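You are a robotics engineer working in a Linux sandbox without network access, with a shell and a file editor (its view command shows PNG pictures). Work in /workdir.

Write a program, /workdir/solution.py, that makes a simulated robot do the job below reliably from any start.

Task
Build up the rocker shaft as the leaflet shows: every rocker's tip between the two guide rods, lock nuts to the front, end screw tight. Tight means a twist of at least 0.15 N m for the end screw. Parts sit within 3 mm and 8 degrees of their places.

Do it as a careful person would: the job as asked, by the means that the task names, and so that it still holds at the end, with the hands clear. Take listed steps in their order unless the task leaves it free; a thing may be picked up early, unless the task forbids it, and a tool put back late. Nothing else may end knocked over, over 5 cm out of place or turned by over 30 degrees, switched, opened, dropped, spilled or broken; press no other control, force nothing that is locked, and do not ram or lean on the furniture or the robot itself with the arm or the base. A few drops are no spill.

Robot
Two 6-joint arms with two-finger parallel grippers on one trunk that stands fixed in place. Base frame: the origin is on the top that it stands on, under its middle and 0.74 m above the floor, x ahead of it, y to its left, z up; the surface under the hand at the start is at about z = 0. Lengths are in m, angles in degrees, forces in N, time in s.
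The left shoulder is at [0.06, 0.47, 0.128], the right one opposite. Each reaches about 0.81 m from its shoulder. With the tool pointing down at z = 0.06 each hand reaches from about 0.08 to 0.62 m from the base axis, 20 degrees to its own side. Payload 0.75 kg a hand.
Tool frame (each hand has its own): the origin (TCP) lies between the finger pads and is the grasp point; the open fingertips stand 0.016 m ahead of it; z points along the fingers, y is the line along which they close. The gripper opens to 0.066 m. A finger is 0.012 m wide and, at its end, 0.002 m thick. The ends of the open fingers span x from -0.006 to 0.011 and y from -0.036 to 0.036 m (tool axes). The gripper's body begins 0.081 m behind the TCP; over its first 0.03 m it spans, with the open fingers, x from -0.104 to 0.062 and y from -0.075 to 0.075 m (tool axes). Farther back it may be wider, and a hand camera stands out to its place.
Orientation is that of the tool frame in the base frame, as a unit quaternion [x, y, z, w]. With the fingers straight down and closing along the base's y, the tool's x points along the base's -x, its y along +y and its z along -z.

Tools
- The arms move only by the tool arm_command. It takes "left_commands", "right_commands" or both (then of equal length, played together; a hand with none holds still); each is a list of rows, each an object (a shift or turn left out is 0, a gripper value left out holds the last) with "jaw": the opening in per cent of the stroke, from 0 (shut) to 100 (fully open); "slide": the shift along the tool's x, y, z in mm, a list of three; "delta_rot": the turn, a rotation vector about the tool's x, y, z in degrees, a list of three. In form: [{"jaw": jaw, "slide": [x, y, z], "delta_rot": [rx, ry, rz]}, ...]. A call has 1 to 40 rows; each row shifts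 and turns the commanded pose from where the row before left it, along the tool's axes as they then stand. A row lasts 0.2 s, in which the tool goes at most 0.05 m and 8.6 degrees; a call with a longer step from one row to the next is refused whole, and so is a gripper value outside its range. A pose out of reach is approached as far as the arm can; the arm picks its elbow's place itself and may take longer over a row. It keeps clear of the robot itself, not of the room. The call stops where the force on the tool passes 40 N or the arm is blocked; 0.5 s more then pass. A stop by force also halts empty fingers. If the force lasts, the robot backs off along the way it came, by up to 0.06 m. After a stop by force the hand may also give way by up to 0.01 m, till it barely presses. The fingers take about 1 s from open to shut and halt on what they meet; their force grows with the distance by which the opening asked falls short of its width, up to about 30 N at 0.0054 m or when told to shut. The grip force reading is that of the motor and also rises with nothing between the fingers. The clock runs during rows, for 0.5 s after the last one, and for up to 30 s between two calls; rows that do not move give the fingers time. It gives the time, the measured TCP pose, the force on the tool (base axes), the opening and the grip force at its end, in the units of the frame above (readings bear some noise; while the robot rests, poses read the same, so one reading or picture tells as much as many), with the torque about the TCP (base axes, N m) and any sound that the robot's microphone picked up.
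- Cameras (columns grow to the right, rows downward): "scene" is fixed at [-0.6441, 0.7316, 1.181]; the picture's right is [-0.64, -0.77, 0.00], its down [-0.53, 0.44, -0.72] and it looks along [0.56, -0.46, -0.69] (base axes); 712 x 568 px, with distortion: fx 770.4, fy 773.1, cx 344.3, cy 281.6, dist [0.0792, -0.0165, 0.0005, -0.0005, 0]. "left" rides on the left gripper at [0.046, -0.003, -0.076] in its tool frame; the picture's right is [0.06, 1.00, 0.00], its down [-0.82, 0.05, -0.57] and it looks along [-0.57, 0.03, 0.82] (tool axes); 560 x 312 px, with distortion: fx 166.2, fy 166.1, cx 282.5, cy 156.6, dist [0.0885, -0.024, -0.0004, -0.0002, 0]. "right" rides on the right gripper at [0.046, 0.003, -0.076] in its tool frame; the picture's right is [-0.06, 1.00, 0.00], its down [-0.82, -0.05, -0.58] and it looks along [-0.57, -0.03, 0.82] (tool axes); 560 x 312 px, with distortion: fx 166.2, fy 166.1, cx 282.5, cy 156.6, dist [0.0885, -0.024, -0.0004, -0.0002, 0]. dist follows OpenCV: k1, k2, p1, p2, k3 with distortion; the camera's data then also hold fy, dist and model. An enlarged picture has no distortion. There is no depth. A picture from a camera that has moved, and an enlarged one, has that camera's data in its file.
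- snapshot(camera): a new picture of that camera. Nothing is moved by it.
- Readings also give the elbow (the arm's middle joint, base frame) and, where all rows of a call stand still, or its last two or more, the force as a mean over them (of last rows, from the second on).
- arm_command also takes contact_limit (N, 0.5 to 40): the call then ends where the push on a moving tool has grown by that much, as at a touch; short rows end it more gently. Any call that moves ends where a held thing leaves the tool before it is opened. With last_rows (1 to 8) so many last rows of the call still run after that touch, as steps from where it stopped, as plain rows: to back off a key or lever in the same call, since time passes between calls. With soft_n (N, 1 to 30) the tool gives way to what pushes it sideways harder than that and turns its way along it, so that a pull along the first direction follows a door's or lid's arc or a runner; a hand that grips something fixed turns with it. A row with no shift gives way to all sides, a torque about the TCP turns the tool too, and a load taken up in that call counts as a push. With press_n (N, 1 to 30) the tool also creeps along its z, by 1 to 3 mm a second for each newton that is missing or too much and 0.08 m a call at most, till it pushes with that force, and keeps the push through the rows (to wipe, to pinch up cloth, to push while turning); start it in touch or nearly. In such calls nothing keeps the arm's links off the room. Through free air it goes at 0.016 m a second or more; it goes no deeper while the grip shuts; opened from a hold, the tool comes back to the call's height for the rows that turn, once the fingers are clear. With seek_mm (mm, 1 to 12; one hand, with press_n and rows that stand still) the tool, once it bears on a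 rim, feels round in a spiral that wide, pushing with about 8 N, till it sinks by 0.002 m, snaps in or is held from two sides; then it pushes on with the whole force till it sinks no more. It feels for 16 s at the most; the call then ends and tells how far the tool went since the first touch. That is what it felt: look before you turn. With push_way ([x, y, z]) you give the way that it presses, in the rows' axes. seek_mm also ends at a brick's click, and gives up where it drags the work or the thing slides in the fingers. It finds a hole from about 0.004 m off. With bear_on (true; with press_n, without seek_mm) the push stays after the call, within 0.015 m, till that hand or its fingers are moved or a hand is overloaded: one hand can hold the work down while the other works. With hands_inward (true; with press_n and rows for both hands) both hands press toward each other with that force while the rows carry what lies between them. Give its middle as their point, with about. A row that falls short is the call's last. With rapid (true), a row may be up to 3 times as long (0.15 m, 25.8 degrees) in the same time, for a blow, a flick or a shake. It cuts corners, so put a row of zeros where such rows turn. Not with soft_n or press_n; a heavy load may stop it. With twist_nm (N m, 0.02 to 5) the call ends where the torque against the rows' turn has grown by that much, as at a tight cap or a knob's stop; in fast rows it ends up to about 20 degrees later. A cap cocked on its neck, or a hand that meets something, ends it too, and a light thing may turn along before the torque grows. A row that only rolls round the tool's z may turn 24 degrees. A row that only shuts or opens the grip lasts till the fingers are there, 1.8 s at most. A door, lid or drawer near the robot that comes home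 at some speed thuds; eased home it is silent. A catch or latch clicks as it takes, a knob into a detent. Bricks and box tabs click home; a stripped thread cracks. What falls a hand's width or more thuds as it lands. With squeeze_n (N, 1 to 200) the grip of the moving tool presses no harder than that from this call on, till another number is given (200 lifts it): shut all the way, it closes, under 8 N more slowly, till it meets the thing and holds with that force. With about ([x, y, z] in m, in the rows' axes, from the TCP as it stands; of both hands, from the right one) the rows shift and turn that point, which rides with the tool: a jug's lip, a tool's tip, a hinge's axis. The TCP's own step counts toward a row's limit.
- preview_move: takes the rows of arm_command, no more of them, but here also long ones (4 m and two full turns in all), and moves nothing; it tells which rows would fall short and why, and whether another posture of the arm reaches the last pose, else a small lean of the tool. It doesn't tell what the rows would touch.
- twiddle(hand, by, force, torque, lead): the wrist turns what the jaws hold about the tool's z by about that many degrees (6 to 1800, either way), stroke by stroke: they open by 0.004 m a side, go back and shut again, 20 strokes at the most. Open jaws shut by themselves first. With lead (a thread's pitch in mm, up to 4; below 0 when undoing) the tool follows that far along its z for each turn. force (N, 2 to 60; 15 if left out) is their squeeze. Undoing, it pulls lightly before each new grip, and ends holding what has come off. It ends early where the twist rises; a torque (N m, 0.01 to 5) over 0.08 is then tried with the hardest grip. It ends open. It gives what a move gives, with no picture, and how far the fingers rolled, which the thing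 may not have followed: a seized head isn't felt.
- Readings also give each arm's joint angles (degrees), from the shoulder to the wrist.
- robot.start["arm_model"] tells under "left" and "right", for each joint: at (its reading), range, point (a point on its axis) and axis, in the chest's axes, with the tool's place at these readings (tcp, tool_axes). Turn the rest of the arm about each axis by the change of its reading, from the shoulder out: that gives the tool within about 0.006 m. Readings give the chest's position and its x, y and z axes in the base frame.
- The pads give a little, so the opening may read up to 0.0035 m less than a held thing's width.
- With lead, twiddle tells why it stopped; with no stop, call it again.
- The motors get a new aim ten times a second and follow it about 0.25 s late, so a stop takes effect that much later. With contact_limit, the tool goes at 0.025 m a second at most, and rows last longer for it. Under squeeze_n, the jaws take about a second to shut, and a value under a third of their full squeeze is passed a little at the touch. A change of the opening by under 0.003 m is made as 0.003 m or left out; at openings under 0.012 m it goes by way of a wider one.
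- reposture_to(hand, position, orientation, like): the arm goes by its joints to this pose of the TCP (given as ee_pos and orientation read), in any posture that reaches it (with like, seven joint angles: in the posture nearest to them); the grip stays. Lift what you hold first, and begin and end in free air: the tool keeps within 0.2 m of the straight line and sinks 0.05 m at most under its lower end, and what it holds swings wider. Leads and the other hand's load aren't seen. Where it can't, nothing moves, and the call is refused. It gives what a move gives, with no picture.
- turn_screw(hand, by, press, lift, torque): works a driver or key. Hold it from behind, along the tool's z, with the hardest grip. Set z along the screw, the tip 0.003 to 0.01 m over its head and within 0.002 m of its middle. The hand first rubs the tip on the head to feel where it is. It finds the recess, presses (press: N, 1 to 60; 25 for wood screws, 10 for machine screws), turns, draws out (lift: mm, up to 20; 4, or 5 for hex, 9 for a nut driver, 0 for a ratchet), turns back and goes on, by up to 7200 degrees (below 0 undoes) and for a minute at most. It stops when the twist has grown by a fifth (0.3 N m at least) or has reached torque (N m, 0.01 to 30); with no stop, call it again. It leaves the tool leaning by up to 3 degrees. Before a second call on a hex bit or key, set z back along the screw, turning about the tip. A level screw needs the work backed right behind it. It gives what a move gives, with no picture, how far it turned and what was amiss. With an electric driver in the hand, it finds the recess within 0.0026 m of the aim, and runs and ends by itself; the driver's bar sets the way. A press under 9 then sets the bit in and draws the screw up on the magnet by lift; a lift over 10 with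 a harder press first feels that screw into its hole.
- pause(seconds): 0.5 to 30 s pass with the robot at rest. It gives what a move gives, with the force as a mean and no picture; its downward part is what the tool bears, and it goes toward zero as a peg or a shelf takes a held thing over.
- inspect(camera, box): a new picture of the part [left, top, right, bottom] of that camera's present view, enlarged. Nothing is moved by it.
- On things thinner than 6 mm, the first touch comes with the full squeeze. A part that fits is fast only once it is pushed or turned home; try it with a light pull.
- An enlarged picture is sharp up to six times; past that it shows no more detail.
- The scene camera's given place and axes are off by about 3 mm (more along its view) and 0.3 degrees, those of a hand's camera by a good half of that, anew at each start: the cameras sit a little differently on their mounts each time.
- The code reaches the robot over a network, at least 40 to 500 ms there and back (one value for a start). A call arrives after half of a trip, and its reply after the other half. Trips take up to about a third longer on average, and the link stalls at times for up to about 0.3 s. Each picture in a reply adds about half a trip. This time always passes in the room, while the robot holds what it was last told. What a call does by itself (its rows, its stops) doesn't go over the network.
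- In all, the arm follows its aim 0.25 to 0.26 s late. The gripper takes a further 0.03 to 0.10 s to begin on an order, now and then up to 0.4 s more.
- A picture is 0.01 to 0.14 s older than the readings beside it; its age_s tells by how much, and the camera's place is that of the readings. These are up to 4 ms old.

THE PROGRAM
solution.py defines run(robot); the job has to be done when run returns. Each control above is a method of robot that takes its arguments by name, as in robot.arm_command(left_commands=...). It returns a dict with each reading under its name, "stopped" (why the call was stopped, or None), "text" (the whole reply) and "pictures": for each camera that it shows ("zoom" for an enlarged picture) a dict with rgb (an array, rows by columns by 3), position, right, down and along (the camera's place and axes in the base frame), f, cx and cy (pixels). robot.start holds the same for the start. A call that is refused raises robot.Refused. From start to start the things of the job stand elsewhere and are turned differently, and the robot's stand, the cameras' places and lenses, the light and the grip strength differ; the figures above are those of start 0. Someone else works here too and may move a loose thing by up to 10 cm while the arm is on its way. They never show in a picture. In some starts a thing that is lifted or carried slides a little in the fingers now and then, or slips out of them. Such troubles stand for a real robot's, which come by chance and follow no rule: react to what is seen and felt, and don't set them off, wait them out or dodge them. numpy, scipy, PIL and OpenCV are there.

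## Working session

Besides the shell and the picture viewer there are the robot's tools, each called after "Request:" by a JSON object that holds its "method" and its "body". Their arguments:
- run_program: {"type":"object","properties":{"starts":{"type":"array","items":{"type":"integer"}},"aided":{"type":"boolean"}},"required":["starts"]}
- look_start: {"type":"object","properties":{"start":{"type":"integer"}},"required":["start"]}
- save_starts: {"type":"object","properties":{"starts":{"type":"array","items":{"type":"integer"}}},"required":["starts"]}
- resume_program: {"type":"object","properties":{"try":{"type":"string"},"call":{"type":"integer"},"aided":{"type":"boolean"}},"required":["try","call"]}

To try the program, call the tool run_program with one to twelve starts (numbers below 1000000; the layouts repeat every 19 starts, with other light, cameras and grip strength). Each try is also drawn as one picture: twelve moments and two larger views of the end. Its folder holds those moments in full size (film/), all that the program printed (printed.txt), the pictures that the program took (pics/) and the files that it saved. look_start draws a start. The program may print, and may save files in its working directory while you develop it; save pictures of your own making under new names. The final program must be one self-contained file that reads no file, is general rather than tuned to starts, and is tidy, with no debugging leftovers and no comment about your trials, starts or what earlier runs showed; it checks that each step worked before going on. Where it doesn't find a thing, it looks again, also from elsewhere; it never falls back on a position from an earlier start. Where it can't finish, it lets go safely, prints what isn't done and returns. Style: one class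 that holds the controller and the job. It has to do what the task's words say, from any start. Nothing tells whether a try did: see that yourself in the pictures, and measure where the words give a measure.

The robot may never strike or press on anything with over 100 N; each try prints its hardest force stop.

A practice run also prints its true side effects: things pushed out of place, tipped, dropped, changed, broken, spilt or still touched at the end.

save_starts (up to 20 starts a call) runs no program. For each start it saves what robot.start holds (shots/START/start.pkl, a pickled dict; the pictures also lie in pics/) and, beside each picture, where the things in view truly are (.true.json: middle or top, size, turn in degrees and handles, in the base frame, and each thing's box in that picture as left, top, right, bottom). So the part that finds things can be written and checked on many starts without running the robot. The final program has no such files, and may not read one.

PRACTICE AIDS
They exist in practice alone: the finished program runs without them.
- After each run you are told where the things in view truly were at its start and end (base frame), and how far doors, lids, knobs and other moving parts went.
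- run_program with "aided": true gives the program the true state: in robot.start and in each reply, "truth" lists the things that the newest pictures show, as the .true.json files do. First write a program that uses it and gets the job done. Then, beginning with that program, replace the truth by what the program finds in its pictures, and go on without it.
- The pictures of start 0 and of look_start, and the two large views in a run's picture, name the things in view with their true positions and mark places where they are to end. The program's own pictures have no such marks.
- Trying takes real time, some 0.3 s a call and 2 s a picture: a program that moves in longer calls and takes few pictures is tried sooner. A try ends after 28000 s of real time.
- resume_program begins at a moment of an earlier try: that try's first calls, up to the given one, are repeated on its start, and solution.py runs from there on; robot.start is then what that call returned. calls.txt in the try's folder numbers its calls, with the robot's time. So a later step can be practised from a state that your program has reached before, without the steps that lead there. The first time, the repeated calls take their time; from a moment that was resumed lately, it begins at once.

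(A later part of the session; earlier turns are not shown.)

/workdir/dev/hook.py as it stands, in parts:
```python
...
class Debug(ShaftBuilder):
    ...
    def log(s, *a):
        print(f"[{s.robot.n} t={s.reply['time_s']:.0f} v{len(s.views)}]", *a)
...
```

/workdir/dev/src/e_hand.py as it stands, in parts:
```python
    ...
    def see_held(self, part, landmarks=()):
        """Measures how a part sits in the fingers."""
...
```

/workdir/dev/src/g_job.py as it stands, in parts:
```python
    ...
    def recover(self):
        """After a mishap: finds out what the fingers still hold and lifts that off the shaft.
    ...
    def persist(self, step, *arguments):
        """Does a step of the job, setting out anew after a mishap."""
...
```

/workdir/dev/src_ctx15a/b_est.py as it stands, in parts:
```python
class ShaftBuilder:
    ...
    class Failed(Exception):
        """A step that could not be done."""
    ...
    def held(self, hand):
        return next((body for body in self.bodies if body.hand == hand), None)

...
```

```bash
cd /workdir; cp dev/solution_052.py solution.py; cat dev/src/g_job.py; sed -n 380,594p dev/src/e_hand.py
```

```text
    # The job.

    def get_bearings(self):
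        """Finds the furnishings and the jig, with each hand in turn, and then the parts."""
        self.find_leaflet()
        for hand in SIDE:
            self.take_turn(hand)
            self.find_jig(hand)
        with suppress(self.Failed):                         # a hidden part may show later on
            self.search('a part', lambda: not self.missing())

    def still_holds(self, hand):
        """Tightens a hand's grip; if the fingers meet nothing, notes that their load has fallen."""
        thing = self.held(hand)
        if thing:
            self.set_jaws(hand, 0, squeeze_n=200)
            if self.opening(hand) > 2:
                self.doubt(thing, IN_HAND)
                return True
            self.fallen.add(thing.kind)
            if not self.dropped_in(thing):
                self.lose(thing)
        return False

    def recover(self):
        """After a mishap: finds out what the fingers still hold and lifts that off the shaft.

        A part that has slid far in the fingers, or can't be made out there, is set down to be taken anew.
        """
        slid = 'left the tool' in (self.reply.get('stopped') or '')
        for hand in filter(self.still_holds, SIDE):
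            thing = self.held(hand)
            p = self.pose(thing)[0]
            if np.linalg.norm((p - self.jig.p)[:2]) < 15 and p[2] < SHAFT_TOP + HOVER:
                with suppress(self.Failed):
                    self.shift(hand, (SHAFT_TOP + HOVER - p[2]) * UP, 5)
            if self.still_holds(hand):
                if slid and thing.kind in ORDER or not self.sees(self.close_up(hand, thing), thing):
                    self.fallen.add(thing.kind)
                    self.put_down(thing)

    def persist(self, step, *arguments):
        """Does a step of the job, setting out anew after a mishap."""
        for tries_left in range(ATTEMPTS)[::-1]:
            try:
                return step(*arguments)
            except (self.Failed, self.robot.Refused) as mishap:
                with suppress(self.Failed, self.robot.Refused):
                    self.recover()
                if not tries_left:
                    raise
                print('Trying again:', mishap)

    def clear_hands(self):
        """Sets down what a hand still holds and takes both hands away from the work."""
        for hand in SIDE:
            if self.held(hand):
                self.put_away(self.held(hand))
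            self.park(hand)

    def build(self):
        steps = [('finding the jig and the parts', self.get_bearings)]
        for number, kind in enumerate(ORDER, 1):
            steps += [(f'part {number} ({kind})', self.mount, number), (f'the check of part {number}', self.check_seat)]
        steps += [('the end screw', self.set_screw), ('running the screw down', self.run_screw_down),
                  ('setting the key', self.set_key), ('tightening', self.tighten),
                  ('putting the key back', self.put_key_back)]
        try:
            while steps:
                self.persist(*steps[0][1:])
                steps.pop(0)
            print('The rocker shaft is built up and its end screw is tight.')
        except (self.Failed, self.robot.Refused) as mishap:
            print(f'Stopped: {mishap}. Not done: {", ".join(name for name, *_ in steps)}.')
        try:
            self.persist(self.clear_hands)
        except (self.Failed, self.robot.Refused) as mishap:
            print(f'The hands are not clear: {mishap}.')


def run(robot):
    ShaftBuilder(robot).build()
            hooks = self.hooks(part, (5 * UP - grip.p) @ grip.R, lean_of(grip.R) - np.arange(15, 51, 5))
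            return self.raking_plan(part, hooks, [hand])

        plan = self.can_rake(part)
        if not plan and part.kind in ORDER:
            key = self.key_in_block()
            grips = [grip for grip in self.grips(key, (-45, -35, -25)) if abs(grip.R[2, 1]) < 0.1]
            fetch = next((plan for plan in self.plans(key, grips)
                          if self.home_turns(plan.hand, plan.grip) and with_key(plan.hand, plan.grip)), None)
            if fetch:
                self.pick(fetch)
                plan = with_key(key.hand, self.grip_on(key))
        if not plan:
            self.lose(part)
            raise self.Failed(f'the {part.kind} is out of reach')
        self.approach(plan)
        self.shift(plan.hand, plan.way, 4)
        self.shift(plan.hand, HOVER * UP)
        part.p = part.p + plan.way
        self.lose(part)

    def let_go(self, part, opening):
        hand = part.hand
        part.p, part.R = self.pose(part)
        part.hand = None
        self.set_jaws(hand, opening)

    def put_down(self, part):
        """Stands a held part on the table, where a good grip can take it up again if there is such a place."""
        hand, grip = part.hand, self.grip_on(part)
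        place = self.staging_place(hand, grip, part) or next(self.free_places(hand, grip, part), part.came_from)

        def aim(height):
            return self.aim_for(part, place.p + height * UP, place.R)

        self.travel(hand, self.reach_aim(hand, aim(HOVER)))
        seen = self.sees(self.close_up(hand, part), part)
        self.slide(hand, aim(8))
        self.settle(hand, aim(6), 2)
        self.slide(hand, aim(-1.5), 4, False)
        if part.toppled and part.kind in ORDER and abs(place.R[2, 2]) < 0.6:
            self.set_jaws(hand, 0, squeeze_n=2)
            self.shift(hand, -8 * self.tool(hand)[1][:, 2] * [1, 1, 0] - 3 * UP, 3)     # a drag helps it over
        self.let_go(part, place.opening)
        self.shift(hand, self.way_out(grip, part, part.R) * HOVER)
        if part.toppled or part.kind not in ORDER or not seen:
            self.fallen.add(part.kind)
            self.lose(part)
        else:
            part.p, part.R = part.p * [1, 1, 0], turn(2, yaw_of(part.R))
            self.doubt(part, [3, 3] + ON_TABLE[2:])
            self.update(self.look_at(hand, part.p, 60))

    def align(self, part, R, height, tolerance):
        """Brings the held part to that height over the shaft, going by what the hand's camera shows."""
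        for _ in range(4):
            self.see_held(part, [self.jig])
            aim = self.aim_for(part, self.on_shaft(SHAFT_TOP + height), R, weights=CENTRED)
            if self.misfit(part.hand, aim) < tolerance:
                return
            self.settle(part.hand, aim, 0.8 * tolerance, 3)

    def covers_shaft(self, cap):
        """Looks whether the held cap is centred on the shaft; it sinks too little for its height alone to tell."""
        self.see_held(cap, [self.jig])
        p = self.pose(cap)[0]
        return np.linalg.norm((p - self.jig.p)[:2]) < 1.2 and p[2] < SHAFT_TOP - 0.8

    def thread(self, part, seat):
        """Slides the held part onto the shaft as far as the hand can go."""
        hand = part.hand

        def aim(z):
            return self.aim_for(part, self.on_shaft(z), seat.R)

        def height():
            return self.pose(part)[0][2]

        self.travel(hand, self.reach_aim(hand, aim(SHAFT_TOP + 22)))
        self.align(part, seat.R, 22, 4)
        self.slide(hand, aim(SHAFT_TOP + 6))
        self.align(part, seat.R, 6, 0.9)
        for _ in range(3):
            if height() > SHAFT_TOP - 2.5:
                self.nudge(hand, aim(SHAFT_TOP - 6), False)
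        if height() > SHAFT_TOP - 2.5 and not (part.kind == 'cap' and self.covers_shaft(part)):
            raise self.Failed(f'the {part.kind} did not go onto the shaft')
        self.set_jaws(hand, 0, squeeze_n=LIGHT_GRIP)
        heights = [np.inf, np.inf]
        while seat.z + 2.5 < height() < heights[-2] - 1.5:  # the fingers would slide past a part that has jammed
            heights.append(height())
            self.nudge(hand, aim(max(height() - 9, seat.z)), False)
        if height() > seat.z + 5:
            raise self.Failed(f'the {part.kind} stuck on the shaft')

    def reach_under(self, lift):
        """Brings the lifting hand's fingertips in under the part that the other hand holds."""
        hand = lift.hand
        self.travel(hand, self.reach_aim(hand, self.lift_aim(lift, LIFT_TOP, LIFT_BACK)), lift.opening)
        for back, tolerance in ((14, 1.2), (0, 1.5)):
            self.sight_jig(lift, LIFT_TOP + 15)
            self.slide(hand, self.lift_aim(lift, LIFT_TOP, back), 6)
            self.settle(hand, self.lift_aim(lift, LIFT_TOP, back), tolerance, 3)

    def sight_jig(self, lift, z):
        self.track(self.look_at(lift.hand, self.on_shaft(z), 50), [self.jig])

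    def carry_down(self, lift):
        """Lowers the lifting hand along the shaft and draws it out from under its load."""
        hand = lift.hand
        stops = np.linspace(LIFT_TOP, lift.bottom, int((LIFT_TOP - lift.bottom) / 55) + 2)
        for high, low in zip(stops, stops[1:]):
            if high < LIFT_TOP:
                self.sight_jig(lift, high)
            way = [self.reach_aim(hand, self.lift_aim(lift, z), -0.8) for z in np.linspace(high, low, 7)[1:]]
            if any(q is None for q in way) or not self.glide(hand, way, 12, False):
                break
        p, R = self.tool(hand)
        self.slide(hand, self.lift_aim(lift, (p + R @ TIP_CORNER)[2], LIFT_BACK), 6)

    def take_or_rake(self, parts):
        """Takes one of these parts up, or else makes one easier to take."""
        plan = self.choose(parts)
        part = plan.part if plan else max(parts, key=lambda part: part.p[0])
        if not plan or plan.cost >= AWKWARD:
            plan = None if self.can_rake(part) else self.clearing_plan(part) or plan
        if plan:
            self.pick(plan)
        else:
            self.rake(part)

    def put_away(self, thing):
        if thing.kind == 'key':
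            self.put_key_back()
        else:
            self.put_down(thing)

    def fetch(self, kind):
        """Gets a part of this kind into a hand, by a grip that can bring it to its place."""
        for _ in range(10):
            part = next(filter(None, map(self.held, SIDE)), None)
            if part is None:
                self.take_or_rake(self.search(f'the {kind}', lambda: self.loose(kind)))
            elif part.kind != kind:
                self.put_away(part)
            elif self.delivers(part.hand, self.grip_on(part), part):
                return part
            else:
                self.put_down(part)
        raise self.Failed(f'no grip on the {kind} reaches its place')

    def slid_home(self, kind):
        """Takes a part that slipped out right over the shaft into the stack if it is plainly seen there."""
        if self.lost_at is None or np.linalg.norm((self.lost_at - self.jig.p)[:2]) > 25:
            return False
        part = self.new_body(kind, self.on_shaft(self.next_height()), yaw_of(self.jig.R) - 90)
        part.mounted = True
        self.bodies.append(part)
        if self.seated(part, (0, 0, 25, -25), 0.7):
            self.stack.append(part)
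            self.lost_at = None
            return True
        self.forget(part)
        return False

    def mount(self, number):
        """Puts the leaflet's part of that number onto the shaft."""
        kind = ORDER[number - 1]
        if len(self.stack) == number or self.slid_home(kind):
            return
        self.lifts = {hand: self.plan_lift(hand, kind) for hand in SIDE}
        part = self.fetch(kind)
        seat = self.seat_on_shaft(part.hand, self.grip_on(part), part)
        hand = part.hand
        lift = self.next_height() <= THREADED - SHORT_FALL and self.lifts[OTHER[hand]]
        self.thread(part, seat)
        if lift:
            self.reach_under(lift)
        self.let_go(part, self.opening(hand) + 9)
        part.mounted, part.p, part.R = True, self.on_shaft(self.next_height()), seat.R
        self.stack.append(part)
        self.shift(hand, (SHAFT_TOP + 45 - self.tool(hand)[0][2]) * UP)
        if lift:
            self.carry_down(lift)
        self.witness = lift.hand if lift else hand

    def seated(self, part, headings, least=0.):
        """Looks whether a part sits on its seat, with more than the least agreement.

        The hands take turns to look, from these headings; None is from where the witness is.
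        """
        seat, R = part.p[2], part.R
        for heading in headings:
            if heading is not None:
                hand, axes = OTHER[self.witness], leaning(heading + SIDE[self.witness] * 90, 50)
                q, self.witness = self.reach(hand, self.on_shaft(seat + 35) - axes @ (FINGERTIP + 75 * UP), axes), hand
                if q is None:
                    continue
                self.take_turn(hand)
                self.travel(hand, q, STROKE)
            self.doubt(part, [0.2, 0.2, 2, 0.2, 0.2, 3])
            view = self.look_at(self.witness, part.p + part.form.height * UP, 50)
            seen = self.sees(view, part, [self.jig]) and abs(part.p[2] - seat) < 3
            seen = seen and self.agreement(view, part) > least
            part.p = self.on_shaft(seat)
            if seen:
                part.state = self.jig.state                 # from now on it is one with the jig
                return True
            part.R = R
        return False

    def check_seat(self):
        part = self.stack[-1]
        if part.state is not self.jig.state and not self.seated(part, (None, 0, 25, -25)):
            raise self.Failed(f'the {part.kind} is not on its seat')
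```

```bash
cd /workdir; cat dev/e18.py dev/e19.py dev/e15.py dev/mk.sh dev/res.py; cat dev/hook.py | head -120
```

```text
def main(b):
    for step in (b.set_key, b.tighten, b.put_key_back, b.clear_hands):
        b.persist(step)
    b.log('DONE')


def main(b):
    steps = []
    if len(b.stack) < 14:
        steps = [(b.mount, 14), (b.check_seat,)]
    else:
        steps = [(b.put_key_back,)]
    for step in steps + [(b.clear_hands,)]:
        b.persist(*step)
    b.log('DONE')


def main(b):
    b.build()
#!/bin/bash
# mk.sh EXPERIMENT.py -> debug build ; mk.sh (no arg) -> final build
cd /workdir
if [ -z "$1" ]; then cat dev/src/*.py > solution.py; else cat dev/src/*.py dev/hook.py "$@" > solution.py; fi
python3 -c "import ast;ast.parse(open('solution.py').read())" && echo built
# res.py RUN CALL [RUN CALL ...] -> /workdir/dev/resume.txt (the state is chosen by the robot's time)
from off import *
out={}
for run,n in zip(sys.argv[1::2],map(int,sys.argv[2::2])):
    r=Rec(run)
    blob=r.states[n] if n in r.states else next(r.blob(k) for k,s in enumerate(r.shots) if s['n']==n)
    out[r.at(blob).reply['time_s']]=(n,base64.b85encode(blob).decode()); print(run,n,r.at(blob).reply['time_s'])
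open('/workdir/dev/resume.txt','w').write('\n\nRESUME = %r\n'%out)


# ---- debug build only ----
import pickle, sys, time, traceback, zlib, base64
np.set_printoptions(suppress=True, linewidth=220, precision=2)


class Counter:
    def __init__(s, robot):
        s._robot = robot; s.start = robot.start; s.Refused = robot.Refused; s.n = 0; s.truth = robot.start.get('truth'); s.calls = []; s.moves = []; s.zooms = 0
    def __getattr__(s, name):
        def call(**kw):
            r = getattr(s._robot, name)(**kw); s.n += 1; s.zooms += name == 'inspect'
            s.calls.append((s.n, name, kw, {k: v for k, v in r.items() if k not in ('pictures', 'truth')}))
            if r.get('truth'): s.truth = r['truth']
            extra = [l for l in r['text'].split('\n') if l.strip() and not l.startswith(('left_', 'right_', 'chest', 'time_s', 'left joints', 'right joints'))]
            if name not in ('inspect', 'snapshot') and (r.get('stopped') or extra) and s.loud: print(f'   [{s.n} {name}]', r.get('stopped') or '', ' | '.join(extra)[:400])
            return r
        return call
    loud = True


class Debug(ShaftBuilder):
    def __init__(s, robot):
        super().__init__(Counter(robot)); s.shots = []; s.views = []; s.states = {}
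    def log(s, *a):
        print(f"[{s.robot.n} t={s.reply['time_s']:.0f} v{len(s.views)}]", *a)
    def dump(s):
        d = {k: v for k, v in s.__dict__.items() if k not in ('robot', 'shots', 'views', 'states')}
        d['reply'] = {k: v for k, v in s.reply.items() if k not in ('pictures', 'truth')}
        class P(pickle.Pickler):
            def persistent_id(_, o):
                for k, f in SHAPES.items():
                    if o is f: return k
                if isinstance(o, np.ndarray) and o.ndim == 3 and o.dtype == np.uint8: return 'rgb'
        import io; f = io.BytesIO(); P(f).dump(d); return zlib.compress(f.getvalue())
    def load(s, blob):
        import io
        class U(pickle.Unpickler):
            def persistent_load(_, k): return np.zeros((312, 560, 3), np.uint8) if k == 'rgb' else SHAPES[k]
        s.__dict__.update(U(io.BytesIO(zlib.decompress(blob))).load()); s.__dict__.setdefault('fallen', set()); s.__dict__.setdefault('tight', False)
        for x in s.bodies: x.__dict__.setdefault('lies', None); x.__dict__.setdefault('toppled', False)
    def mark(s, tag=''):
        s.states[s.robot.n] = s.dump(); s.log('MARK', tag)
    def new_view(s, hand, picture):
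        f = sys._getframe(1); names = []
        while f and len(names) < 2:
            if f.f_code.co_name not in ('photograph', 'look_at', 'new_view'): names.append(f.f_code.co_name)
            f = f.f_back
        blob = s.dump(); name = 'states%d.bin' % (len(s.shots) // 100)
        with open(name, 'ab') as f: at = f.tell(); f.write(blob)
        s.shots.append(dict(n=s.robot.n, hand=hand, blob=(name, at, len(blob)), where='<'.join(names), truth=s.robot.truth,
                            picture={**picture, 'rgb': None}, zoom=s.robot.zooms - 1))
        v = super().new_view(hand, picture); s.views.append(None); return v
    def stat(s, hand):
        r = s.reply; return f"F={r[hand + '_ft_force']} T={r[hand + '_torque']} w={r[hand + '_gripper_width'] * 1000:.1f} g={r[hand + '_gripper_force']}"
    def err(s, hand, aim): return s.pose_error(hand, aim) / aim.weights
    def settle(s, hand, aim, *a, **k):
        n, e0 = s.robot.n, s.err(hand, aim); super().settle(hand, aim, *a, **k)
        if s.verbose and s.robot.n > n: s.log(' settle', e0, '->', s.err(hand, aim), s.robot.n - n, 'moves')
    def slide(s, hand, aim, *a, **k):
        super().slide(hand, aim, *a, **k)
        if s.verbose: s.log(' slide', aim.p, 'err', s.err(hand, aim), s.stat(hand))
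    def set_jaws(s, hand, opening, **k):
        super().set_jaws(hand, opening, **k)
        if s.verbose: s.log(' jaws', opening, s.stat(hand))
    def track(s, view, bodies=None):
        found, gone = super().track(view, bodies)
        if s.verbose and bodies:
            for x in bodies:
                if x.kind != 'jig' and not (x.mounted and x.state is s.jig.state):
                    p, R = s.pose(x)
                    s.log(' track', x.kind, 'GONE' if any(x is g for g in gone) else 'ok' if any(x is g for g in found) else 'unseen', 'p', p, 'axis', np.degrees(R[:2, 2]), 'yaw %.1f' % yaw_of(R), 'agree %.2f' % s.agreement(view, x), 'inhand' * (x.hand is not None), x.p if x.hand else '', 'jig', s.jig.p[:2])
        return found, gone
    def approach(s, plan):
        part = plan.part
        s.log('PICK' if plan.grip.width else 'RAKE %s' % plan.way, part.kind, part.p[:2], 'yaw %.0f' % yaw_of(part.R), plan.hand, 'cost %.1f' % plan.cost, plan.opening, 'lean %.0f head %.0f' % (np.degrees(np.arcsin(plan.grip.R[2, 0])), yaw_of(plan.grip.R)), plan.q)
        return super().approach(plan)
    def persist(s, step, *a):
        s.mark(step.__name__ + ' ' + ' '.join(map(str, a))); return super().persist(step, *a)
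    def recover(s):
        s.log('MISHAP', sys.exc_info()[1], [f.name for f in traceback.extract_tb(sys.exc_info()[2])][1:]); return super().recover()
    def lose(s, body):
        s.log('LOSE', body.kind, s.pose(body)[0]); return super().lose(body)
    def keep(s, body, *a):
        s.log('NEW', body.kind, body.p, round(yaw_of(body.R)), 'LYING %.0f' % np.degrees(np.arccos(body.R[2, 2])) if body.lies else ''); return super().keep(body, *a)
    def upside_down(s, view, part):
        r = super().upside_down(view, part); s.log('FACE', part.kind, 'upside down' if r else r); return r
    def let_go(s, part, opening):
        if part.toppled: s.log('LAND', part.kind, s.pose(part)[0], 'z axis', s.pose(part)[1][:, 2], 'tool lean %.0f' % lean_of(s.tool(part.hand)[1]))
        return super().let_go(part, opening)
    def reach_under(s, lift):
        s.log('LIFT', lift); return super().reach_under(lift)
    def match(s, *a, **k):
        r = super().match(*a, **k); s.score = r[0]; return r
    def roll(s, hand, angle):
        ok = super().roll(hand, angle)
        if abs(angle) == 12: s.log(' roll J6 %.1f twist %.2f w %.1f' % (s.joints(hand)[5], s.twist(hand), s.opening(hand)))
        return ok
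    def gauge_screw(s, screw, hand):
        super().gauge_screw(screw, hand); s.log('GAUGE z %.2f yaw %.1f' % (screw.p[2], yaw_of(screw.R) % 60), s.true('end screw'))
    def put_down(s, part):
        s.log('PUT DOWN'); return super().put_down(part)
    def glide(s, hand, way, *a, **k):
        q0 = s.joints(hand); ok = super().glide(hand, way, *a, **k); q = s.joints(hand)
        s.robot.moves.append((hand, s.arms[hand].command, q, way[-1], (way[-2] if len(way) > 1 else q0), ok, any(x.hand == hand for x in s.bodies), sys._getframe(1).f_code.co_name)); return ok
    def nudge(s, hand, aim, learn=True):
        super().nudge(hand, aim, learn)
        if s.verbose and sys._getframe(1).f_code.co_name != 'settle': s.log(' nudge z %.1f' % (aim.p + aim.R @ aim.point)[2], 'err', s.err(hand, aim), s.stat(hand))
    verbose = True
    def scene(s, name, point, half=60):
        if 'scam' not in s.__dict__: s.scam = {k: v for k, v in (s.robot.start.get('pictures', {}).get('scene') or s.robot.snapshot(camera='scene')['pictures']['scene']).items() if k != 'rgb'}
        c = s.scam; v = np.array([c['right'], c['down'], c['along']]) @ (np.array(point) / 1000 - c['position'])
        u = v[:2] / v[2] * c['f'] + [c['cx'], c['cy']]
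        p = s.robot.inspect(camera='scene', box=[int(x) for x in (u[0] - half, u[1] - half * .8, u[0] + half, u[1] + half * .8)])['pictures']['zoom']
        cv2.imwrite(name + '.png', p['rgb'][:, :, ::-1])
    def true(s, *names):
        return [(t['name'][-5:], (np.array(t['centre']) * 1000).tolist(), t['yaw'], t['tilt']) for t in s.robot.truth or [] if t['name'] in names]
    def save(s):
        s.states[s.robot.n] = s.dump()
```

```bash
cd /workdir; sed -n 1,200p runs/053_start307/printed.txt | grep -v '^$' | cut -c1-220 | sed -n 30,110p; sed -n 120,200p dev/hook.py
```

```text
[55 t=102 v28]  track collar ok p [203.05  57.64 278.89] axis [-0.12 -0.51] yaw -150.4 agree 0.89 inhand [-1.5   1.26 20.32] jig [201.95  56.92]
[56 t=103 v28]  slide [200.57  48.05 281.96] err [-1.08  0.56  0.87  0.26  0.35 -0.01] F=[5.7, 15.8, 6.3] T=[-0.11, 0.19, -0.08] w=26.2 g=28.0
[57 t=103 v29]  track collar ok p [202.9   56.13 262.8 ] axis [-0.34  0.2 ] yaw -150.4 agree 0.89 inhand [-1.74  1.23 20.15] jig [201.97  56.89]
[60 t=107 v29]  settle [-0.92  0.77  0.82  0.2   0.34 -0.08] -> [-0.57  0.74  1.71  0.12  0.02  0.18] 3 moves
[61 t=107 v30]  track collar ok p [202.38  56.28 261.77] axis [0.15 0.14] yaw -150.5 agree 0.88 inhand [-1.71  1.2  20.19] jig [201.97  56.89]
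[64 t=110 v30]  settle [-0.41  0.61  1.86  0.14 -0.15 -0.01] -> [-1.13  0.59 -0.03 -0.    0.52  0.01] 3 moves
[65 t=110 v31]  track collar ok p [203.    56.26 263.46] axis [-0.58 -0.1 ] yaw -150.5 agree 0.85 inhand [-1.69  1.22 20.22] jig [201.97  56.89]
[67 t=113 v31]  settle [-1.04  0.63  0.17 -0.1   0.58  0.06] -> [0.01 0.06 2.17 0.05 0.02 0.25] 2 moves
[68 t=113 v32]  track collar ok p [202.03  57.07 261.31] axis [-0.03 -0.1 ] yaw -150.6 agree 0.84 inhand [-1.59  1.23 20.3 ] jig [201.97  56.89]
[69 t=114 v32]  nudge z 251.6 err [-0.56 -0.74 -3.18 -0.1   0.22  0.04] F=[1.6, 4.5, 11.2] T=[-0.28, 0.09, -0.05] w=26.2 g=28.3
[70 t=116 v32]  jaws 0 F=[0.7, -1.2, 4.6] T=[-0.03, 0.05, 0.06] w=26.7 g=7.1
[71 t=117 v32]  nudge z 245.1 err [-0.28 -2.2  -5.09 -0.18  0.1   0.19] F=[0.0, -0.2, 7.5] T=[-0.09, 0.11, 0.1] w=27.0 g=5.3
[72 t=118 v32]  nudge z 241.3 err [-0.19 -2.52 -8.7  -1.17  0.64  0.11] F=[5.0, 14.5, 8.4] T=[-0.12, 0.14, 0.01] w=26.7 g=5.1
[73 t=120 v32]  nudge z 241.0 err [-0.26 -2.5  -8.9  -1.45  0.64  0.46] F=[4.6, 12.2, 8.6] T=[-0.09, 0.04, 0.12] w=26.7 g=5.0
[74 t=121 v32]  nudge z 240.9 err [-0.3  -0.2  -3.6  -0.35  0.19  0.5 ] F=[1.7, 3.1, 7.1] T=[0.14, -0.02, 0.01] w=27.0 g=5.9
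[75 t=123 v32]  nudge z 235.6 err [-0.36 -1.97 -2.74 -0.69  0.26  0.29] F=[-0.5, 1.9, 7.6] T=[-0.13, 0.05, -0.09] w=26.7 g=5.1
   [76 arm_command] stopped in row 4 (right hand): the held thing left the tool; the commanded pose is now the measured one stopped in row 4 (right hand): the held thing left the tool; the commanded pose is now the measu
[76 t=124 v32] MISHAP the arm was stopped ['mount', 'thread', 'nudge', 'nudge']
[77 t=125 v32]  jaws 0 F=[0.3, 1.0, -0.4] T=[-0.01, 0.06, 0.02] w=22.5 g=25.5
[80 t=131 v32]  jaws 0 F=[-4.8, -14.9, -9.1] T=[0.13, -0.02, 0.06] w=22.5 g=25.9
[81 t=131 v33]  track collar ok p [201.73  59.81 296.3 ] axis [-1.1  -2.21] yaw -150.3 agree 0.55 inhand [-2.43  0.16 20.5 ] jig [201.95  56.9 ]
Trying again: the arm was stopped
[83 t=133 v34]  track collar ok p [203.44  57.92 280.26] axis [-0.27  0.12] yaw -149.8 agree 0.55 inhand [-2.53  0.2  20.56] jig [201.95  56.9 ]
[84 t=134 v34]  slide [201.94  49.63 283.03] err [-1.58 -0.66 -0.45 -0.06  0.19  0.19] F=[3.9, 15.8, 6.5] T=[-0.17, 0.05, -0.04] w=22.5 g=25.7
[85 t=134 v35]  track collar ok p [203.5   57.48 264.08] axis [-0.3   0.15] yaw -150.0 agree 0.58 inhand [-2.69  0.23 20.5 ] jig [201.94  56.89]
[88 t=138 v35]  settle [-1.56 -0.59 -0.45  0.15  0.3   0.09] -> [ 1.14  2.    3.5   0.8  -0.49 -0.11] 3 moves
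[89 t=138 v36]  track collar ok p [200.75  55.04 260.42] axis [0.27 0.15] yaw -149.8 agree 0.74 inhand [-2.68  0.26 20.62] jig [201.95  56.89]
[92 t=141 v36]  settle [ 1.2   1.86  3.21  0.15 -0.27 -0.09] -> [-0.43 -0.99 -0.6  -0.67  0.06 -0.  ] 3 moves
[93 t=141 v37]  track collar ok p [202.77  57.8  264.03] axis [ 0.07 -0.82] yaw -149.9 agree 0.54 inhand [-2.57  0.26 20.72] jig [201.97  56.9 ]
[96 t=145 v37]  settle [-0.8  -0.9  -0.4  -0.82 -0.07 -0.  ] -> [ 0.29  0.56 -0.28  0.18 -0.18 -0.3 ] 3 moves
[97 t=145 v38]  track collar ok p [201.39  56.55 264.07] axis [-0.07 -0.13] yaw -149.7 agree 0.67 inhand [-2.57  0.31 20.78] jig [201.96  56.9 ]
[98 t=147 v38]  nudge z 251.6 err [ 0.9  -0.21  1.39  0.44 -0.15 -0.45] F=[1.6, 3.7, 4.9] T=[-0.18, 0.09, -0.07] w=22.5 g=25.7
[99 t=148 v38]  jaws 0 F=[1.0, -1.9, 1.0] T=[0.15, 0.0, 0.08] w=23.0 g=6.9
[100 t=150 v38]  nudge z 240.4 err [ 1.32 -0.04 -1.07 -0.21 -0.18  0.43] F=[6.4, 14.6, 5.4] T=[-0.12, 0.04, 0.09] w=23.0 g=6.7
[101 t=151 v38]  nudge z 232.5 err [-0.62 -1.11 -0.37 -0.13  0.09  0.36] F=[4.2, 16.3, 5.1] T=[-0.11, 0.05, -0.05] w=23.0 g=6.7
[102 t=153 v38]  nudge z 224.0 err [-0.18 -1.01 -5.78 -0.31 -0.05  0.26] F=[1.9, 8.9, 2.8] T=[0.11, 0.09, -0.07] w=22.7 g=5.1
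[103 t=154 v38]  nudge z 224.0 err [-0.02 -0.81 -3.07 -0.23  0.06  0.13] F=[3.2, 15.3, 6.5] T=[-0.09, 0.21, -0.04] w=22.5 g=4.4
[104 t=155 v38]  nudge z 224.0 err [-0.12 -0.42 -2.36 -0.22  0.08  0.05] F=[3.7, 14.2, 7.7] T=[-0.14, 0.15, -0.02] w=22.2 g=3.4
[104 t=155 v38] LIFT namespace(hand='left', side=np.float64(1.0), under=0, opening=21, skew=0, leans=(50, 50), bottom=54.0)
[105 t=157 v38]  jaws 21 F=[-0.9, -1.7, -0.6] T=[0.0, -0.1, 0.14] w=21.5 g=0.1
[108 t=163 v39]  slide [201.56  88.76 201.66] err [-2.4  -0.78 -0.01  0.22  0.17 -0.29] F=[-2.5, 7.6, -1.9] T=[0.04, 0.01, -0.2] w=21.5 g=0.1
[111 t=166 v39]  settle [-2.4  -0.78 -0.01  0.22  0.17 -0.29] -> [ 1.08 -0.21  1.39 -0.03 -0.03  0.25] 3 moves
[113 t=167 v40]  slide [201.43  74.77 201.66] err [ 0.99  1.26 -1.53  0.17 -0.05  0.24] F=[-3.0, 7.3, -1.5] T=[0.06, 0.07, -0.19] w=21.5 g=0.4
[115 t=169 v40]  settle [ 0.99  1.26 -1.53  0.17 -0.05  0.24] -> [ 0.81  0.66  0.22 -0.51  0.12 -0.18] 2 moves
[116 t=171 v40]  jaws 31.2 F=[-0.3, 1.3, -0.6] T=[0.01, 0.05, 0.0] w=31.2 g=0.0
[123 t=182 v42]  slide [201.3  109.75  61.5 ] err [-1.46  1.4  -0.98  0.26 -0.33  0.24] F=[3.9, -6.6, -3.7] T=[0.07, 0.03, 0.3] w=22.0 g=0.0
[123 t=182 v42] MARK check_seat 
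[124 t=182 v43]  track collar GONE p [201.43  57.11  36.03] axis [0. 0.] yaw -149.9 agree 0.37   jig [201.3   57.09]
[126 t=189 v43]  jaws 66.0 F=[-0.6, -0.2, -0.5] T=[-0.12, 0.08, 0.07] w=66.0 g=0.1
[128 t=194 v44]  track collar GONE p [201.3   57.09  36.06] axis [0. 0.] yaw -149.9 agree 0.42   jig [201.45  56.97]
[130 t=201 v44]  jaws 66.0 F=[2.4, 1.5, 1.9] T=[-0.03, 0.11, -0.2] w=65.5 g=0.1
[134 t=216 v45]  track collar GONE p [201.45  56.97  36.06] axis [0. 0.] yaw -149.9 agree 0.38   jig [201.36  57.01]
[134 t=216 v45] MISHAP the collar is not on its seat ['check_seat']
Trying again: the collar is not on its seat
[135 t=216 v46]  track collar unseen p [201.36  57.01  36.06] axis [0. 0.] yaw -149.9 agree 0.00   jig [201.36  57.01]
[138 t=231 v47]  track collar GONE p [201.36  57.01  36.09] axis [0. 0.] yaw -149.9 agree 0.36   jig [201.32  56.99]
[142 t=240 v48]  track collar GONE p [201.32  56.99  36.09] axis [0. 0.] yaw -149.9 agree 0.10   jig [201.53  57.02]
[146 t=250 v49]  track collar GONE p [201.53  57.02  36.09] axis [0. 0.] yaw -149.9 agree 0.37   jig [201.36  56.99]
[146 t=250 v49] MISHAP the collar is not on its seat ['check_seat']
Trying again: the collar is not on its seat
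[147 t=250 v50]  track collar GONE p [201.36  56.99  36.09] axis [0. 0.] yaw -149.9 agree 0.44   jig [201.34  56.97]
[151 t=260 v51]  track collar GONE p [201.34  56.97  36.12] axis [0. 0.] yaw -149.9 agree 0.21   jig [201.42  56.92]
[156 t=280 v52]  track collar GONE p [201.42  56.92  36.12] axis [0. 0.] yaw -149.9 agree 0.36   jig [201.31  56.93]
[156 t=280 v52] MISHAP the collar is not on its seat ['check_seat']
Trying again: the collar is not on its seat
[157 t=280 v53]  track collar unseen p [201.31  56.93  36.12] axis [0. 0.] yaw -149.9 agree 0.00   jig [201.31  56.93]
[160 t=294 v54]  track collar GONE p [201.31  56.93  36.15] axis [0. 0.] yaw -149.9 agree 0.26   jig [201.31  56.92]
[164 t=304 v55]  track collar GONE p [201.31  56.92  36.15] axis [0. 0.] yaw -149.9 agree 0.33   jig [201.39  56.92]
[168 t=314 v56]  track collar GONE p [201.39  56.92  36.15] axis [0. 0.] yaw -149.9 agree 0.36   jig [201.38  56.9 ]
[168 t=314 v56] MISHAP the collar is not on its seat ['check_seat']
Trying again: the collar is not on its seat
[169 t=314 v57]  track collar GONE p [201.38  56.9   36.15] axis [0. 0.] yaw -149.9 agree 0.38   jig [201.39  56.88]
[173 t=324 v58]  track collar GONE p [201.39  56.88  36.18] axis [0. 0.] yaw -149.9 agree 0.13   jig [201.44  56.85]
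[178 t=344 v59]  track collar GONE p [201.44  56.85  36.18] axis [0. 0.] yaw -149.9 agree 0.36   jig [201.42  56.85]
[178 t=344 v59] MISHAP the collar is not on its seat ['check_seat']
Trying again: the collar is not on its seat
[179 t=344 v60]  track collar unseen p [201.42  56.85  36.18] axis [0. 0.] yaw -149.9 agree 0.00   jig [201.42  56.85]
[182 t=358 v61]  track collar GONE p [201.42  56.85  36.21] axis [0. 0.] yaw -149.9 agree 0.17   jig [201.4   56.83]
[186 t=368 v62]  track collar GONE p [201.4   56.83  36.21] axis [0. 0.] yaw -149.9 agree 0.25   jig [201.45  56.83]
[190 t=377 v63]  track collar GONE p [201.45  56.83  36.21] axis [0. 0.] yaw -149.9 agree 0.30   jig [201.44  56.81]
[190 t=377 v63] MISHAP the collar is not on its seat ['check_seat']
        s.states[s.robot.n] = s.dump()
        pickle.dump(dict(shots=s.shots, states=s.states, calls=s.robot.calls, moves=s.robot.moves, start={k: v for k, v in s.robot.start.items() if k != 'pictures'}), open('rec.pkl', 'wb'))


def run(robot):
    if 'RESUME' in globals():
        b = Debug.__new__(Debug); b.robot = Counter(robot); b.shots = []; b.views = []; b.states = {}
        n, blob = RESUME[min(RESUME, key=lambda t: abs(t - robot.start['time_s']))]
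        b.load(base64.b85decode(blob)); b.robot.n = n; b.__dict__.pop('verbose', 0)
    else:
        b = Debug(robot)
    try:
        main(b)
    except Exception:
        traceback.print_exc(file=sys.stdout)
    b.save()
    print('\n' * 1500)
```

```bash
cd /workdir; sed -n 55,90p runs/053_start307/calls.txt | cut -c1-200
```

```text
55 101.9 s inspect
56 103.3 s arm_command
57 103.5 s inspect
58 104.7 s arm_command
59 105.7 s arm_command
60 106.7 s arm_command
61 106.8 s inspect
62 108.1 s arm_command
63 109.1 s arm_command
64 110.3 s arm_command
65 110.4 s inspect
66 111.7 s arm_command
67 112.7 s arm_command
68 112.8 s inspect
69 114.4 s arm_command
70 115.7 s arm_command
71 117.2 s arm_command
72 118.5 s arm_command
73 120.0 s arm_command
74 121.4 s arm_command
75 122.8 s arm_command
76 124.3 s arm_command
77 125.2 s arm_command
78 126.0 s reposture_to
79 130.6 s arm_command
80 131.4 s arm_command
81 131.5 s inspect
82 132.9 s arm_command
83 133.0 s inspect
84 134.4 s arm_command
85 134.5 s inspect
86 135.8 s arm_command
87 136.8 s arm_command
88 137.8 s arm_command
89 137.9 s inspect
90 139.1 s arm_command
```

```bash
cd /workdir; cat dev/src/d_move.py | sed -n 1,229p
```

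```text
    # Keeping clear.

    def distance(self, points, bodies):
        """A lower bound on each point's distance from these bodies."""
        nearest = np.full(len(points), 100.)
        for body in bodies:
            p, R = self.pose(body)
            local = (points - p) @ R
            for solid in body.form.solids:
                boxed = np.linalg.norm(np.maximum(np.maximum(solid.low - local, local - solid.high), 0), axis=1)
                close = boxed < nearest
                if close.any():
                    planar = (local[close] @ solid.planes[:, :3].T + solid.planes[:, 3]).max(1)
                    apart = np.where(boxed[close] > 0, np.maximum(planar, boxed[close]), planar)
                    nearest[close] = np.minimum(nearest[close], apart)
        return nearest

    def clearance(self, hand, q, opening, ignore=(), beside=False):
        """How much more room than they need the hand, its load and the forearm have at this posture.

        beside: the other hand stays where it is now.
        """
        p, R = self.tool(hand, q)
        loads = [wire(solid, 12) @ body.R.T + body.p for body in self.bodies
                 if body.hand == hand and all(body is not other for other in ignore) for solid in body.form.solids]
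        local = np.concatenate([hand_points(opening), *loads])
        needs = np.interp(local[:, 2], [-81, 0], [7, 2])
        wrist, (read_p, read_R, elbow) = p - R[:, 2] * WRIST_TO_TCP, forward(hand, q)
        links = np.r_[np.linspace(p - R[:, 2] * 130, wrist, 4), np.linspace(wrist, elbow, 10)]
        x, y, z = (read_p + local @ read_R.T - SHOULDER * [1, SIDE[hand], 0]).T
        guarded = np.maximum(np.hypot(x, y) - GUARD_RADIUS, z - GUARD_TOP)
        points, needs = np.r_[p + local @ R.T, links], np.r_[needs, np.full(len(links), 50.)]
        others = [body for body in self.bodies if body.hand != hand and all(body is not other for other in ignore)]
        room = self.distance(points, others + self.limbs(OTHER[hand]) * beside)
        return min((np.minimum(room, points[:, 2]) - needs).min(), guarded.min())

    def steps_between(self, hand, start, goal, shift, angle):
        middle = (start + goal) / 2
        poses = [forward(hand, q) for q in (start, (start + middle) / 2, middle, (middle + goal) / 2, goal)]
        shares = [max(np.linalg.norm(b[0] - a[0]) / shift, np.linalg.norm(to_rotvec(b[1] @ a[1].T)) / angle)
                  for a, b in zip(poses, poses[1:])]
        return int(np.ceil(4 * max(*shares, 0.01)))

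    def route(self, hand, goal, opening):
        """Postures to pass through on a clear way to the goal."""
        start = self.joints(hand)
        ends = [(self.tool(hand, q)[0], self.clearance(hand, q, opening, beside=True) - 1) for q in (start, goal)]
        verdicts = {}

        def clear(a, b, margin):
            key = a.tobytes(), b.tobytes(), margin
            if key not in verdicts:
                postures = np.linspace(a, b, self.steps_between(hand, a, b, 18, 7) + 1)
                verdicts[key] = all(self.clearance(hand, q, opening, beside=True) > min(
                    margin, *(room + 0.15 * np.linalg.norm(self.tool(hand, q)[0] - p) for p, room in ends))
                    for q in postures[np.argsort(np.arange(len(postures)) % 4, kind='stable')])
            return verdicts[key]

        def raised(q):
            p, R = self.tool(hand, q)
            options = [self.reach(hand, p + rise * UP + shift, R) for rise in (40, 100, 180, 260)
                       for shift in (0, -60 * R[:, 2], np.array([0, 50 * SIDE[hand], 0]))]
            return [q, self.shifted(hand, q, -HOVER * R[:, 2])] + [option for option in options if option is not None]

        def length(way):
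            return np.linalg.norm(np.diff(way, axis=0) * [8, 7, 6, 2, 3, 0.7], axis=1).sum()

        random = np.random.default_rng(0)
        high = np.clip((start + goal) / 2 * [1, 0, 0, 1, 0.5, 1] + [0, -10, 80, 0, 45, 0]
                       + random.normal(size=(12, 6)) * [12, 12, 15, 10, 15, 10], JOINT_MIN, JOINT_MAX)
        ways = [[start, a, *via, b, goal] for a, b in product(raised(start), raised(goal))
                for via in [[]] + [[q] for q in high]]
        for margin, way in product((14, 7, 2, 0), sorted(ways, key=length)):
            if all(clear(a, b, margin) for a, b in zip(way, way[1:])):
                return [b for a, b in zip(way, way[1:]) if b is not a]
        raise self.Failed('no clear way for the arm')

    # Moving.

    def rows_for(self, hand, commands):
        """Rows count in steps of 0.1 mm and 0.01 degrees, so each makes up for the rounding before it."""
        (p, R), rows = self.arms[hand].aimed, []
        for q in commands:
            goal, axes, _ = forward(hand, q)
            slide, spin = ((goal - p) @ R).round(1), to_rotvec(R.T @ axes).round(2)
            rows.append({'slide': slide.tolist(), 'delta_rot': spin.tolist()})
            p, R = p + R @ slide, R @ from_rotvec(spin)
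        self.arms[hand].aimed = p, R
        return rows

    def lead(self, hand, q, direction):
        """How far its command is ahead of each joint that moves in that direction."""
        arm, load = self.arms[hand], gravity_load(hand, q)
        return SAG * load + arm.lag + direction * (PLAY + PLAY_BY_LOAD * np.abs(load) + arm.play)

    def anchor(self, hand):
        """Rows go on from the last command, so a command that isn't known is set anew."""
        q = self.joints(hand)
        self.arms[hand].command = q + self.lead(hand, q, 0)
        self.arms[hand].aimed = p, R = forward(hand, self.arms[hand].command)[:2]
        self.reply = self.robot.reposture_to(hand=hand, position=(p / 1000).tolist(), like=np.insert(q, 2, 0).tolist(),
                                             orientation=Rotation.from_matrix(R).as_quat().tolist())

    def send(self, hand, commands):
        """Plays joint commands, one a row; tells whether they ran to their end."""
        arm = self.arms[hand]
        for first in range(0, len(commands), 40):
            batch = commands[first:first + 40]
            self.reply = self.robot.arm_command(**{hand + '_commands': self.rows_for(hand, batch)})
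            arm.command = batch[-1]
            if self.reply['stopped'] or 'out of reach' in self.reply['text']:
                arm.command = None
                return False
        return True

    def glide(self, hand, way, speed=30., learn=True):
        """Moves through these postures at up to speed mm a row, allowing for friction and sag.

        A joint only follows once its command leads it by its dead band, so each leg begins by
        taking that up. Where the joints then come to rest corrects the model of both.
        """
        arm = self.arms[hand]
        if arm.command is None:
            self.anchor(hand)
        q, commands = self.joints(hand), [arm.command]
        for goal in way:
            direction = np.sign(goal - q) * (np.abs(goal - q) > 0.08)
            first, last = (np.where(direction, end + self.lead(hand, end, direction), commands[-1])
                           for end in (q, goal))
            count = self.steps_between(hand, q, goal, speed, 6)
            shares = np.arange(1, count + 1) / count
            if count > 3:
                shares = np.r_[0.4 / count, shares[:-1], 1 - 0.4 / count, 1]
            commands += [np.minimum(first + (last - first) * share, JOINT_MAX + 0.5) for share in shares]
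            q = goal
        done = self.send(hand, commands[1:] + commands[-1:])
        if done and learn:
            short = np.clip(q - self.joints(hand), -0.6, 0.6)
            arm.lag += 0.3 * np.abs(direction) * short
            arm.play += 0.15 * direction * short
        return done

    def travel(self, hand, goal, opening=None):
        if opening is not None and abs(opening - self.arms[hand].jaw) > 1:
            self.set_jaws(hand, opening)
        if goal is None:
            raise self.Failed('a place is out of reach')
        if not self.glide(hand, self.route(hand, goal, self.opening(hand))):
            raise self.Failed('the arm was stopped on its way')

    def pose_error(self, hand, aim, q=None):
        """From the tool's pose to the aim: the shift of the aim's point of the tool and the turn, weighted."""
        p, R = self.tool(hand, q)
        return np.r_[aim.p + aim.R @ aim.point - p - R @ aim.point, to_rotvec(aim.R @ R.T)] * aim.weights

    def misfit(self, hand, aim):
        return np.linalg.norm(self.pose_error(hand, aim))

    def nudge(self, hand, aim, learn=True):
        """One short move toward an aim. Each joint that moves adds scatter, so only those that pay do."""
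        q = self.joints(hand)
        error = self.pose_error(hand, aim, q)
        rates = np.array([error - self.pose_error(hand, aim, q + step) for step in 0.5 * np.eye(6)]).T / 0.5
        options = []
        for chosen in (list(c) for count in range(1, 7) for c in combinations(range(6), count)):
            step = np.zeros(6)
            step[chosen] = np.linalg.lstsq(rates[:, chosen], error, rcond=1e-3)[0]
            step = np.clip(q + step, JOINT_MIN - 0.2, JOINT_MAX + 0.2) - q
            scatter = np.sum((rates * STEP_SCATTER)[:, chosen] ** 2) + 0.01 * step @ step
            options.append((np.sum((error - rates @ step) ** 2) + 0.5 * scatter, step))
        if not self.glide(hand, [q + min(options, key=lambda option: option[0])[1]], 4, learn):
            raise self.Failed('the arm was stopped')

    def settle(self, hand, aim, tolerance, tries=6, learn=True):
        """Brings the tool to an aim close by."""
        for _ in range(tries):
            if self.misfit(hand, aim) < tolerance:
                break
            self.nudge(hand, aim, learn)

    def slide(self, hand, aim, speed=10., learn=True):
        """Moves the tool to an aim along a straight line."""
        start = self.tool(hand)[0]
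        count = int(np.linalg.norm(aim.p - start) / 45) + 1
        way = [self.reach(hand, start + (aim.p - start) * (k + 1) / count, aim.R, -0.8) for k in range(count)]
        if any(q is None for q in way):
            raise self.Failed('a place is out of reach')
        if not self.glide(hand, way, speed, learn):
            raise self.Failed('the arm was stopped')

    def shifted(self, hand, q, by):
        """The posture with the fingertips shifted from where they are at q; at a joint's end the hand leans."""
        p, R = self.tool(hand, q)
        exact, aim = self.reach(hand, p + by, R, -0.8), aim_at(p + by, R, weights=np.repeat([1, 0.3], 3))
        if exact is not None:
            return exact
        return least_squares(lambda angles: self.pose_error(hand, aim, angles), np.clip(q, JOINT_MIN, JOINT_MAX),
                             bounds=(JOINT_MIN, JOINT_MAX)).x

    def shift(self, hand, by, speed=10.):
        """Moves the fingertips along a straight line; the hand keeps its axes as far as the joints allow."""
        count = int(np.linalg.norm(by) / 45) + 1
        way = [self.shifted(hand, self.joints(hand), by * (k + 1) / count) for k in range(count)]
        if not self.glide(hand, way, speed):
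            raise self.Failed('the arm was stopped')

    def roll(self, hand, angle):
        """Turns the last joint alone, which leaves the tool's axis where it is."""
        arm = self.arms[hand]
        if arm.command is None:
            self.anchor(hand)
        goal = arm.command - [0, 0, 0, 0, 0, SIDE[hand] * angle]
        return self.send(hand, [*np.linspace(arm.command, goal, int(abs(angle) / 22) + 2)[1:], goal])

    def set_jaws(self, hand, opening, **options):
        self.arms[hand].jaw = opening = float(np.clip(opening, 0, STROKE))
        self.reply = self.robot.arm_command(**{hand + '_commands': [{'jaw': 100 * opening / STROKE}]}, **options)

    def park(self, hand):
        self.travel(hand, self.reach(hand, np.array([220., SIDE[hand] * 360, 340]), leaning(-SIDE[hand] * 90, 22)))
        self.arms[hand].command = None                      # so that small errors of the rows don't add up

    def take_turn(self, hand):
        """Gets the other arm out of this one's way."""
        other = OTHER[hand]
        p = self.tool(other)[0]
        if p[1] * SIDE[other] < 320 or p[2] < 300:
            self.park(other)
```

```bash
cd /workdir; cat > dev/e20.py <<'EOF'


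def main(b):
    start = b.robot._robot.start
    b.reply = start
    part = b.held('right')
    if start['time_s'] > 120:
        b.arms['right'].command = None
        b.log('stopped:', start.get('stopped'))
        b.reply = {**start, 'stopped': 'the held thing left the tool'}
        try:
            raise b.Failed('test')
        except b.Failed:
            b.recover()
    else:
        real = b.thread
        def first(part, seat):
            b.thread = real
            b.see_held(part, [b.jig])
            b.travel = b.align = b.slide = lambda *a, **k: None
            try:
                real(part, seat)
            finally:
                del b.travel, b.align, b.slide, b.thread
        b.thread = first
        b.dump = lambda: b''
    for step in [(b.mount, 1), (b.check_seat,), (b.clear_hands,)]:
        b.persist(*step)
    b.log('DONE')
EOF
cd dev; python3 res.py 053_start307 68; cd ..; dev/mk.sh dev/resume.txt dev/e20.py
```

```text
053_start307 68 112.7
built
```

Request:
{"method": "resume_program", "body": {"try": "053_start307", "call": 68, "aided": true}}

```text
start 307: the program ran to its end; ended at 159 s after 28 calls; force stops 0; side effects: none; picture: runs/054_start307/film.png
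truly, at the start (base frame, m): thrust collar middle [0.213, -0.132, 0.005], turned -77.0 degrees; exhaust rocker middle [0.091, 0.326, 0.008], turned -54.0 degrees; shaft pedestal middle [0.08, -0.073, 0.01], turned -89.0 degrees; intake rocker middle [0.053, 0.108, 0.008], turned -84.0 degrees; spacer sleeve middle [0.014, -0.163, 0.01], turned -68.0 degrees; intake rocker middle [0.332, 0.072, 0.008], turned -76.0 degrees; shaft pedestal middle [0.326, -0.069, 0.01], turned -62.0 degrees; exhaust rocker middle [0.196, 0.32, 0.008], turned -75.0 degrees; spacer sleeve middle [0.315, -0.163, 0.01], turned -90.0 degrees; exhaust rocker middle [0.356, 0.264, 0.008], turned -112.0 degrees; shaft pedestal middle [0.392, -0.12, 0.01], turned -93.0 degrees; intake rocker middle [0.177, 0.208, 0.008], turned -72.0 degrees; thrust collar middle [0.209, -0.066, 0.005], turned -57.0 degrees; shaft end cap middle [0.164, -0.262, 0.006], turned -107.0 degrees; end screw middle [0.246, -0.285, 0.031], turned -79.0 degrees; hex key middle [0.314, -0.271, 0.048], turned -79.0 degrees
truly, at the end (base frame, m): thrust collar middle [0.2, 0.055, 0.041], turned 120.0 degrees; exhaust rocker middle [0.091, 0.326, 0.008], turned -54.0 degrees; shaft pedestal middle [0.08, -0.073, 0.01], turned -89.0 degrees; intake rocker middle [0.053, 0.108, 0.008], turned -84.0 degrees; spacer sleeve middle [0.014, -0.163, 0.01], turned -68.0 degrees; intake rocker middle [0.332, 0.072, 0.008], turned -76.0 degrees; shaft pedestal middle [0.326, -0.069, 0.01], turned -62.0 degrees; exhaust rocker middle [0.196, 0.32, 0.008], turned -75.0 degrees; spacer sleeve middle [0.315, -0.163, 0.01], turned -90.0 degrees; exhaust rocker middle [0.356, 0.264, 0.008], turned -112.0 degrees; shaft pedestal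 middle [0.392, -0.12, 0.01], turned -93.0 degrees; intake rocker middle [0.177, 0.208, 0.008], turned -72.0 degrees; thrust collar middle [0.209, -0.066, 0.005], turned -57.0 degrees; shaft end cap middle [0.164, -0.262, 0.006], turned -107.0 degrees; end screw middle [0.246, -0.285, 0.031], turned -79.0 degrees; hex key middle [0.314, -0.271, 0.048], turned -79.0 degrees
22 v1] LIFT namespace(hand='left', side=np.float64(1.0), under=0, opening=21, skew=0, leans=(50, 50), bottom=54.0)
[77 t=124 v1]  jaws 21 F=[-1.6, 2.9, -1.2] T=[-0.05, 0.1, -0.19] w=21.5 g=0.1
[80 t=130 v2]  slide [201.51  88.74 201.66] err [-0.51 -0.93 -0.65  0.35 -0.06 -0.11] F=[-1.6, 6.3, -2.8] T=[0.03, 0.07, -0.2] w=21.5 g=0.0
[82 t=131 v3]  slide [201.48  74.74 201.66] err [-1.47 -6.24 -0.15 -0.48  0.62  0.14] F=[-7.1, 27.3, 2.0] T=[-0.25, -0.05, -0.2] w=22.2 g=2.3
[85 t=135 v3]  settle [-1.47 -6.24 -0.15 -0.48  0.62  0.14] -> [ 2.15  2.41 -0.38  0.58  0.15  1.07] 3 moves
[86 t=137 v3]  jaws 35.7 F=[1.0, 2.7, 0.3] T=[0.02, 0.05, 0.03] w=35.7 g=0.0
[93 t=148 v5]  slide [201.42 109.74  55.62] err [ 0.12 -0.35 -0.5  -0.03  0.04  0.18] F=[3.0, -7.8, -3.2] T=[0.16, 0.03, 0.1] w=21.5 g=0.1
[93 t=148 v5] MARK check_seat 
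[94 t=148 v6]  track collar ok p [201.48  57.09  35.19] axis [0.01 0.02] yaw -150.1 agree 0.90   jig [201.62  55.97]
[94 t=148 v6] MARK clear_hands 
[96 t=159 v6] DONE
```

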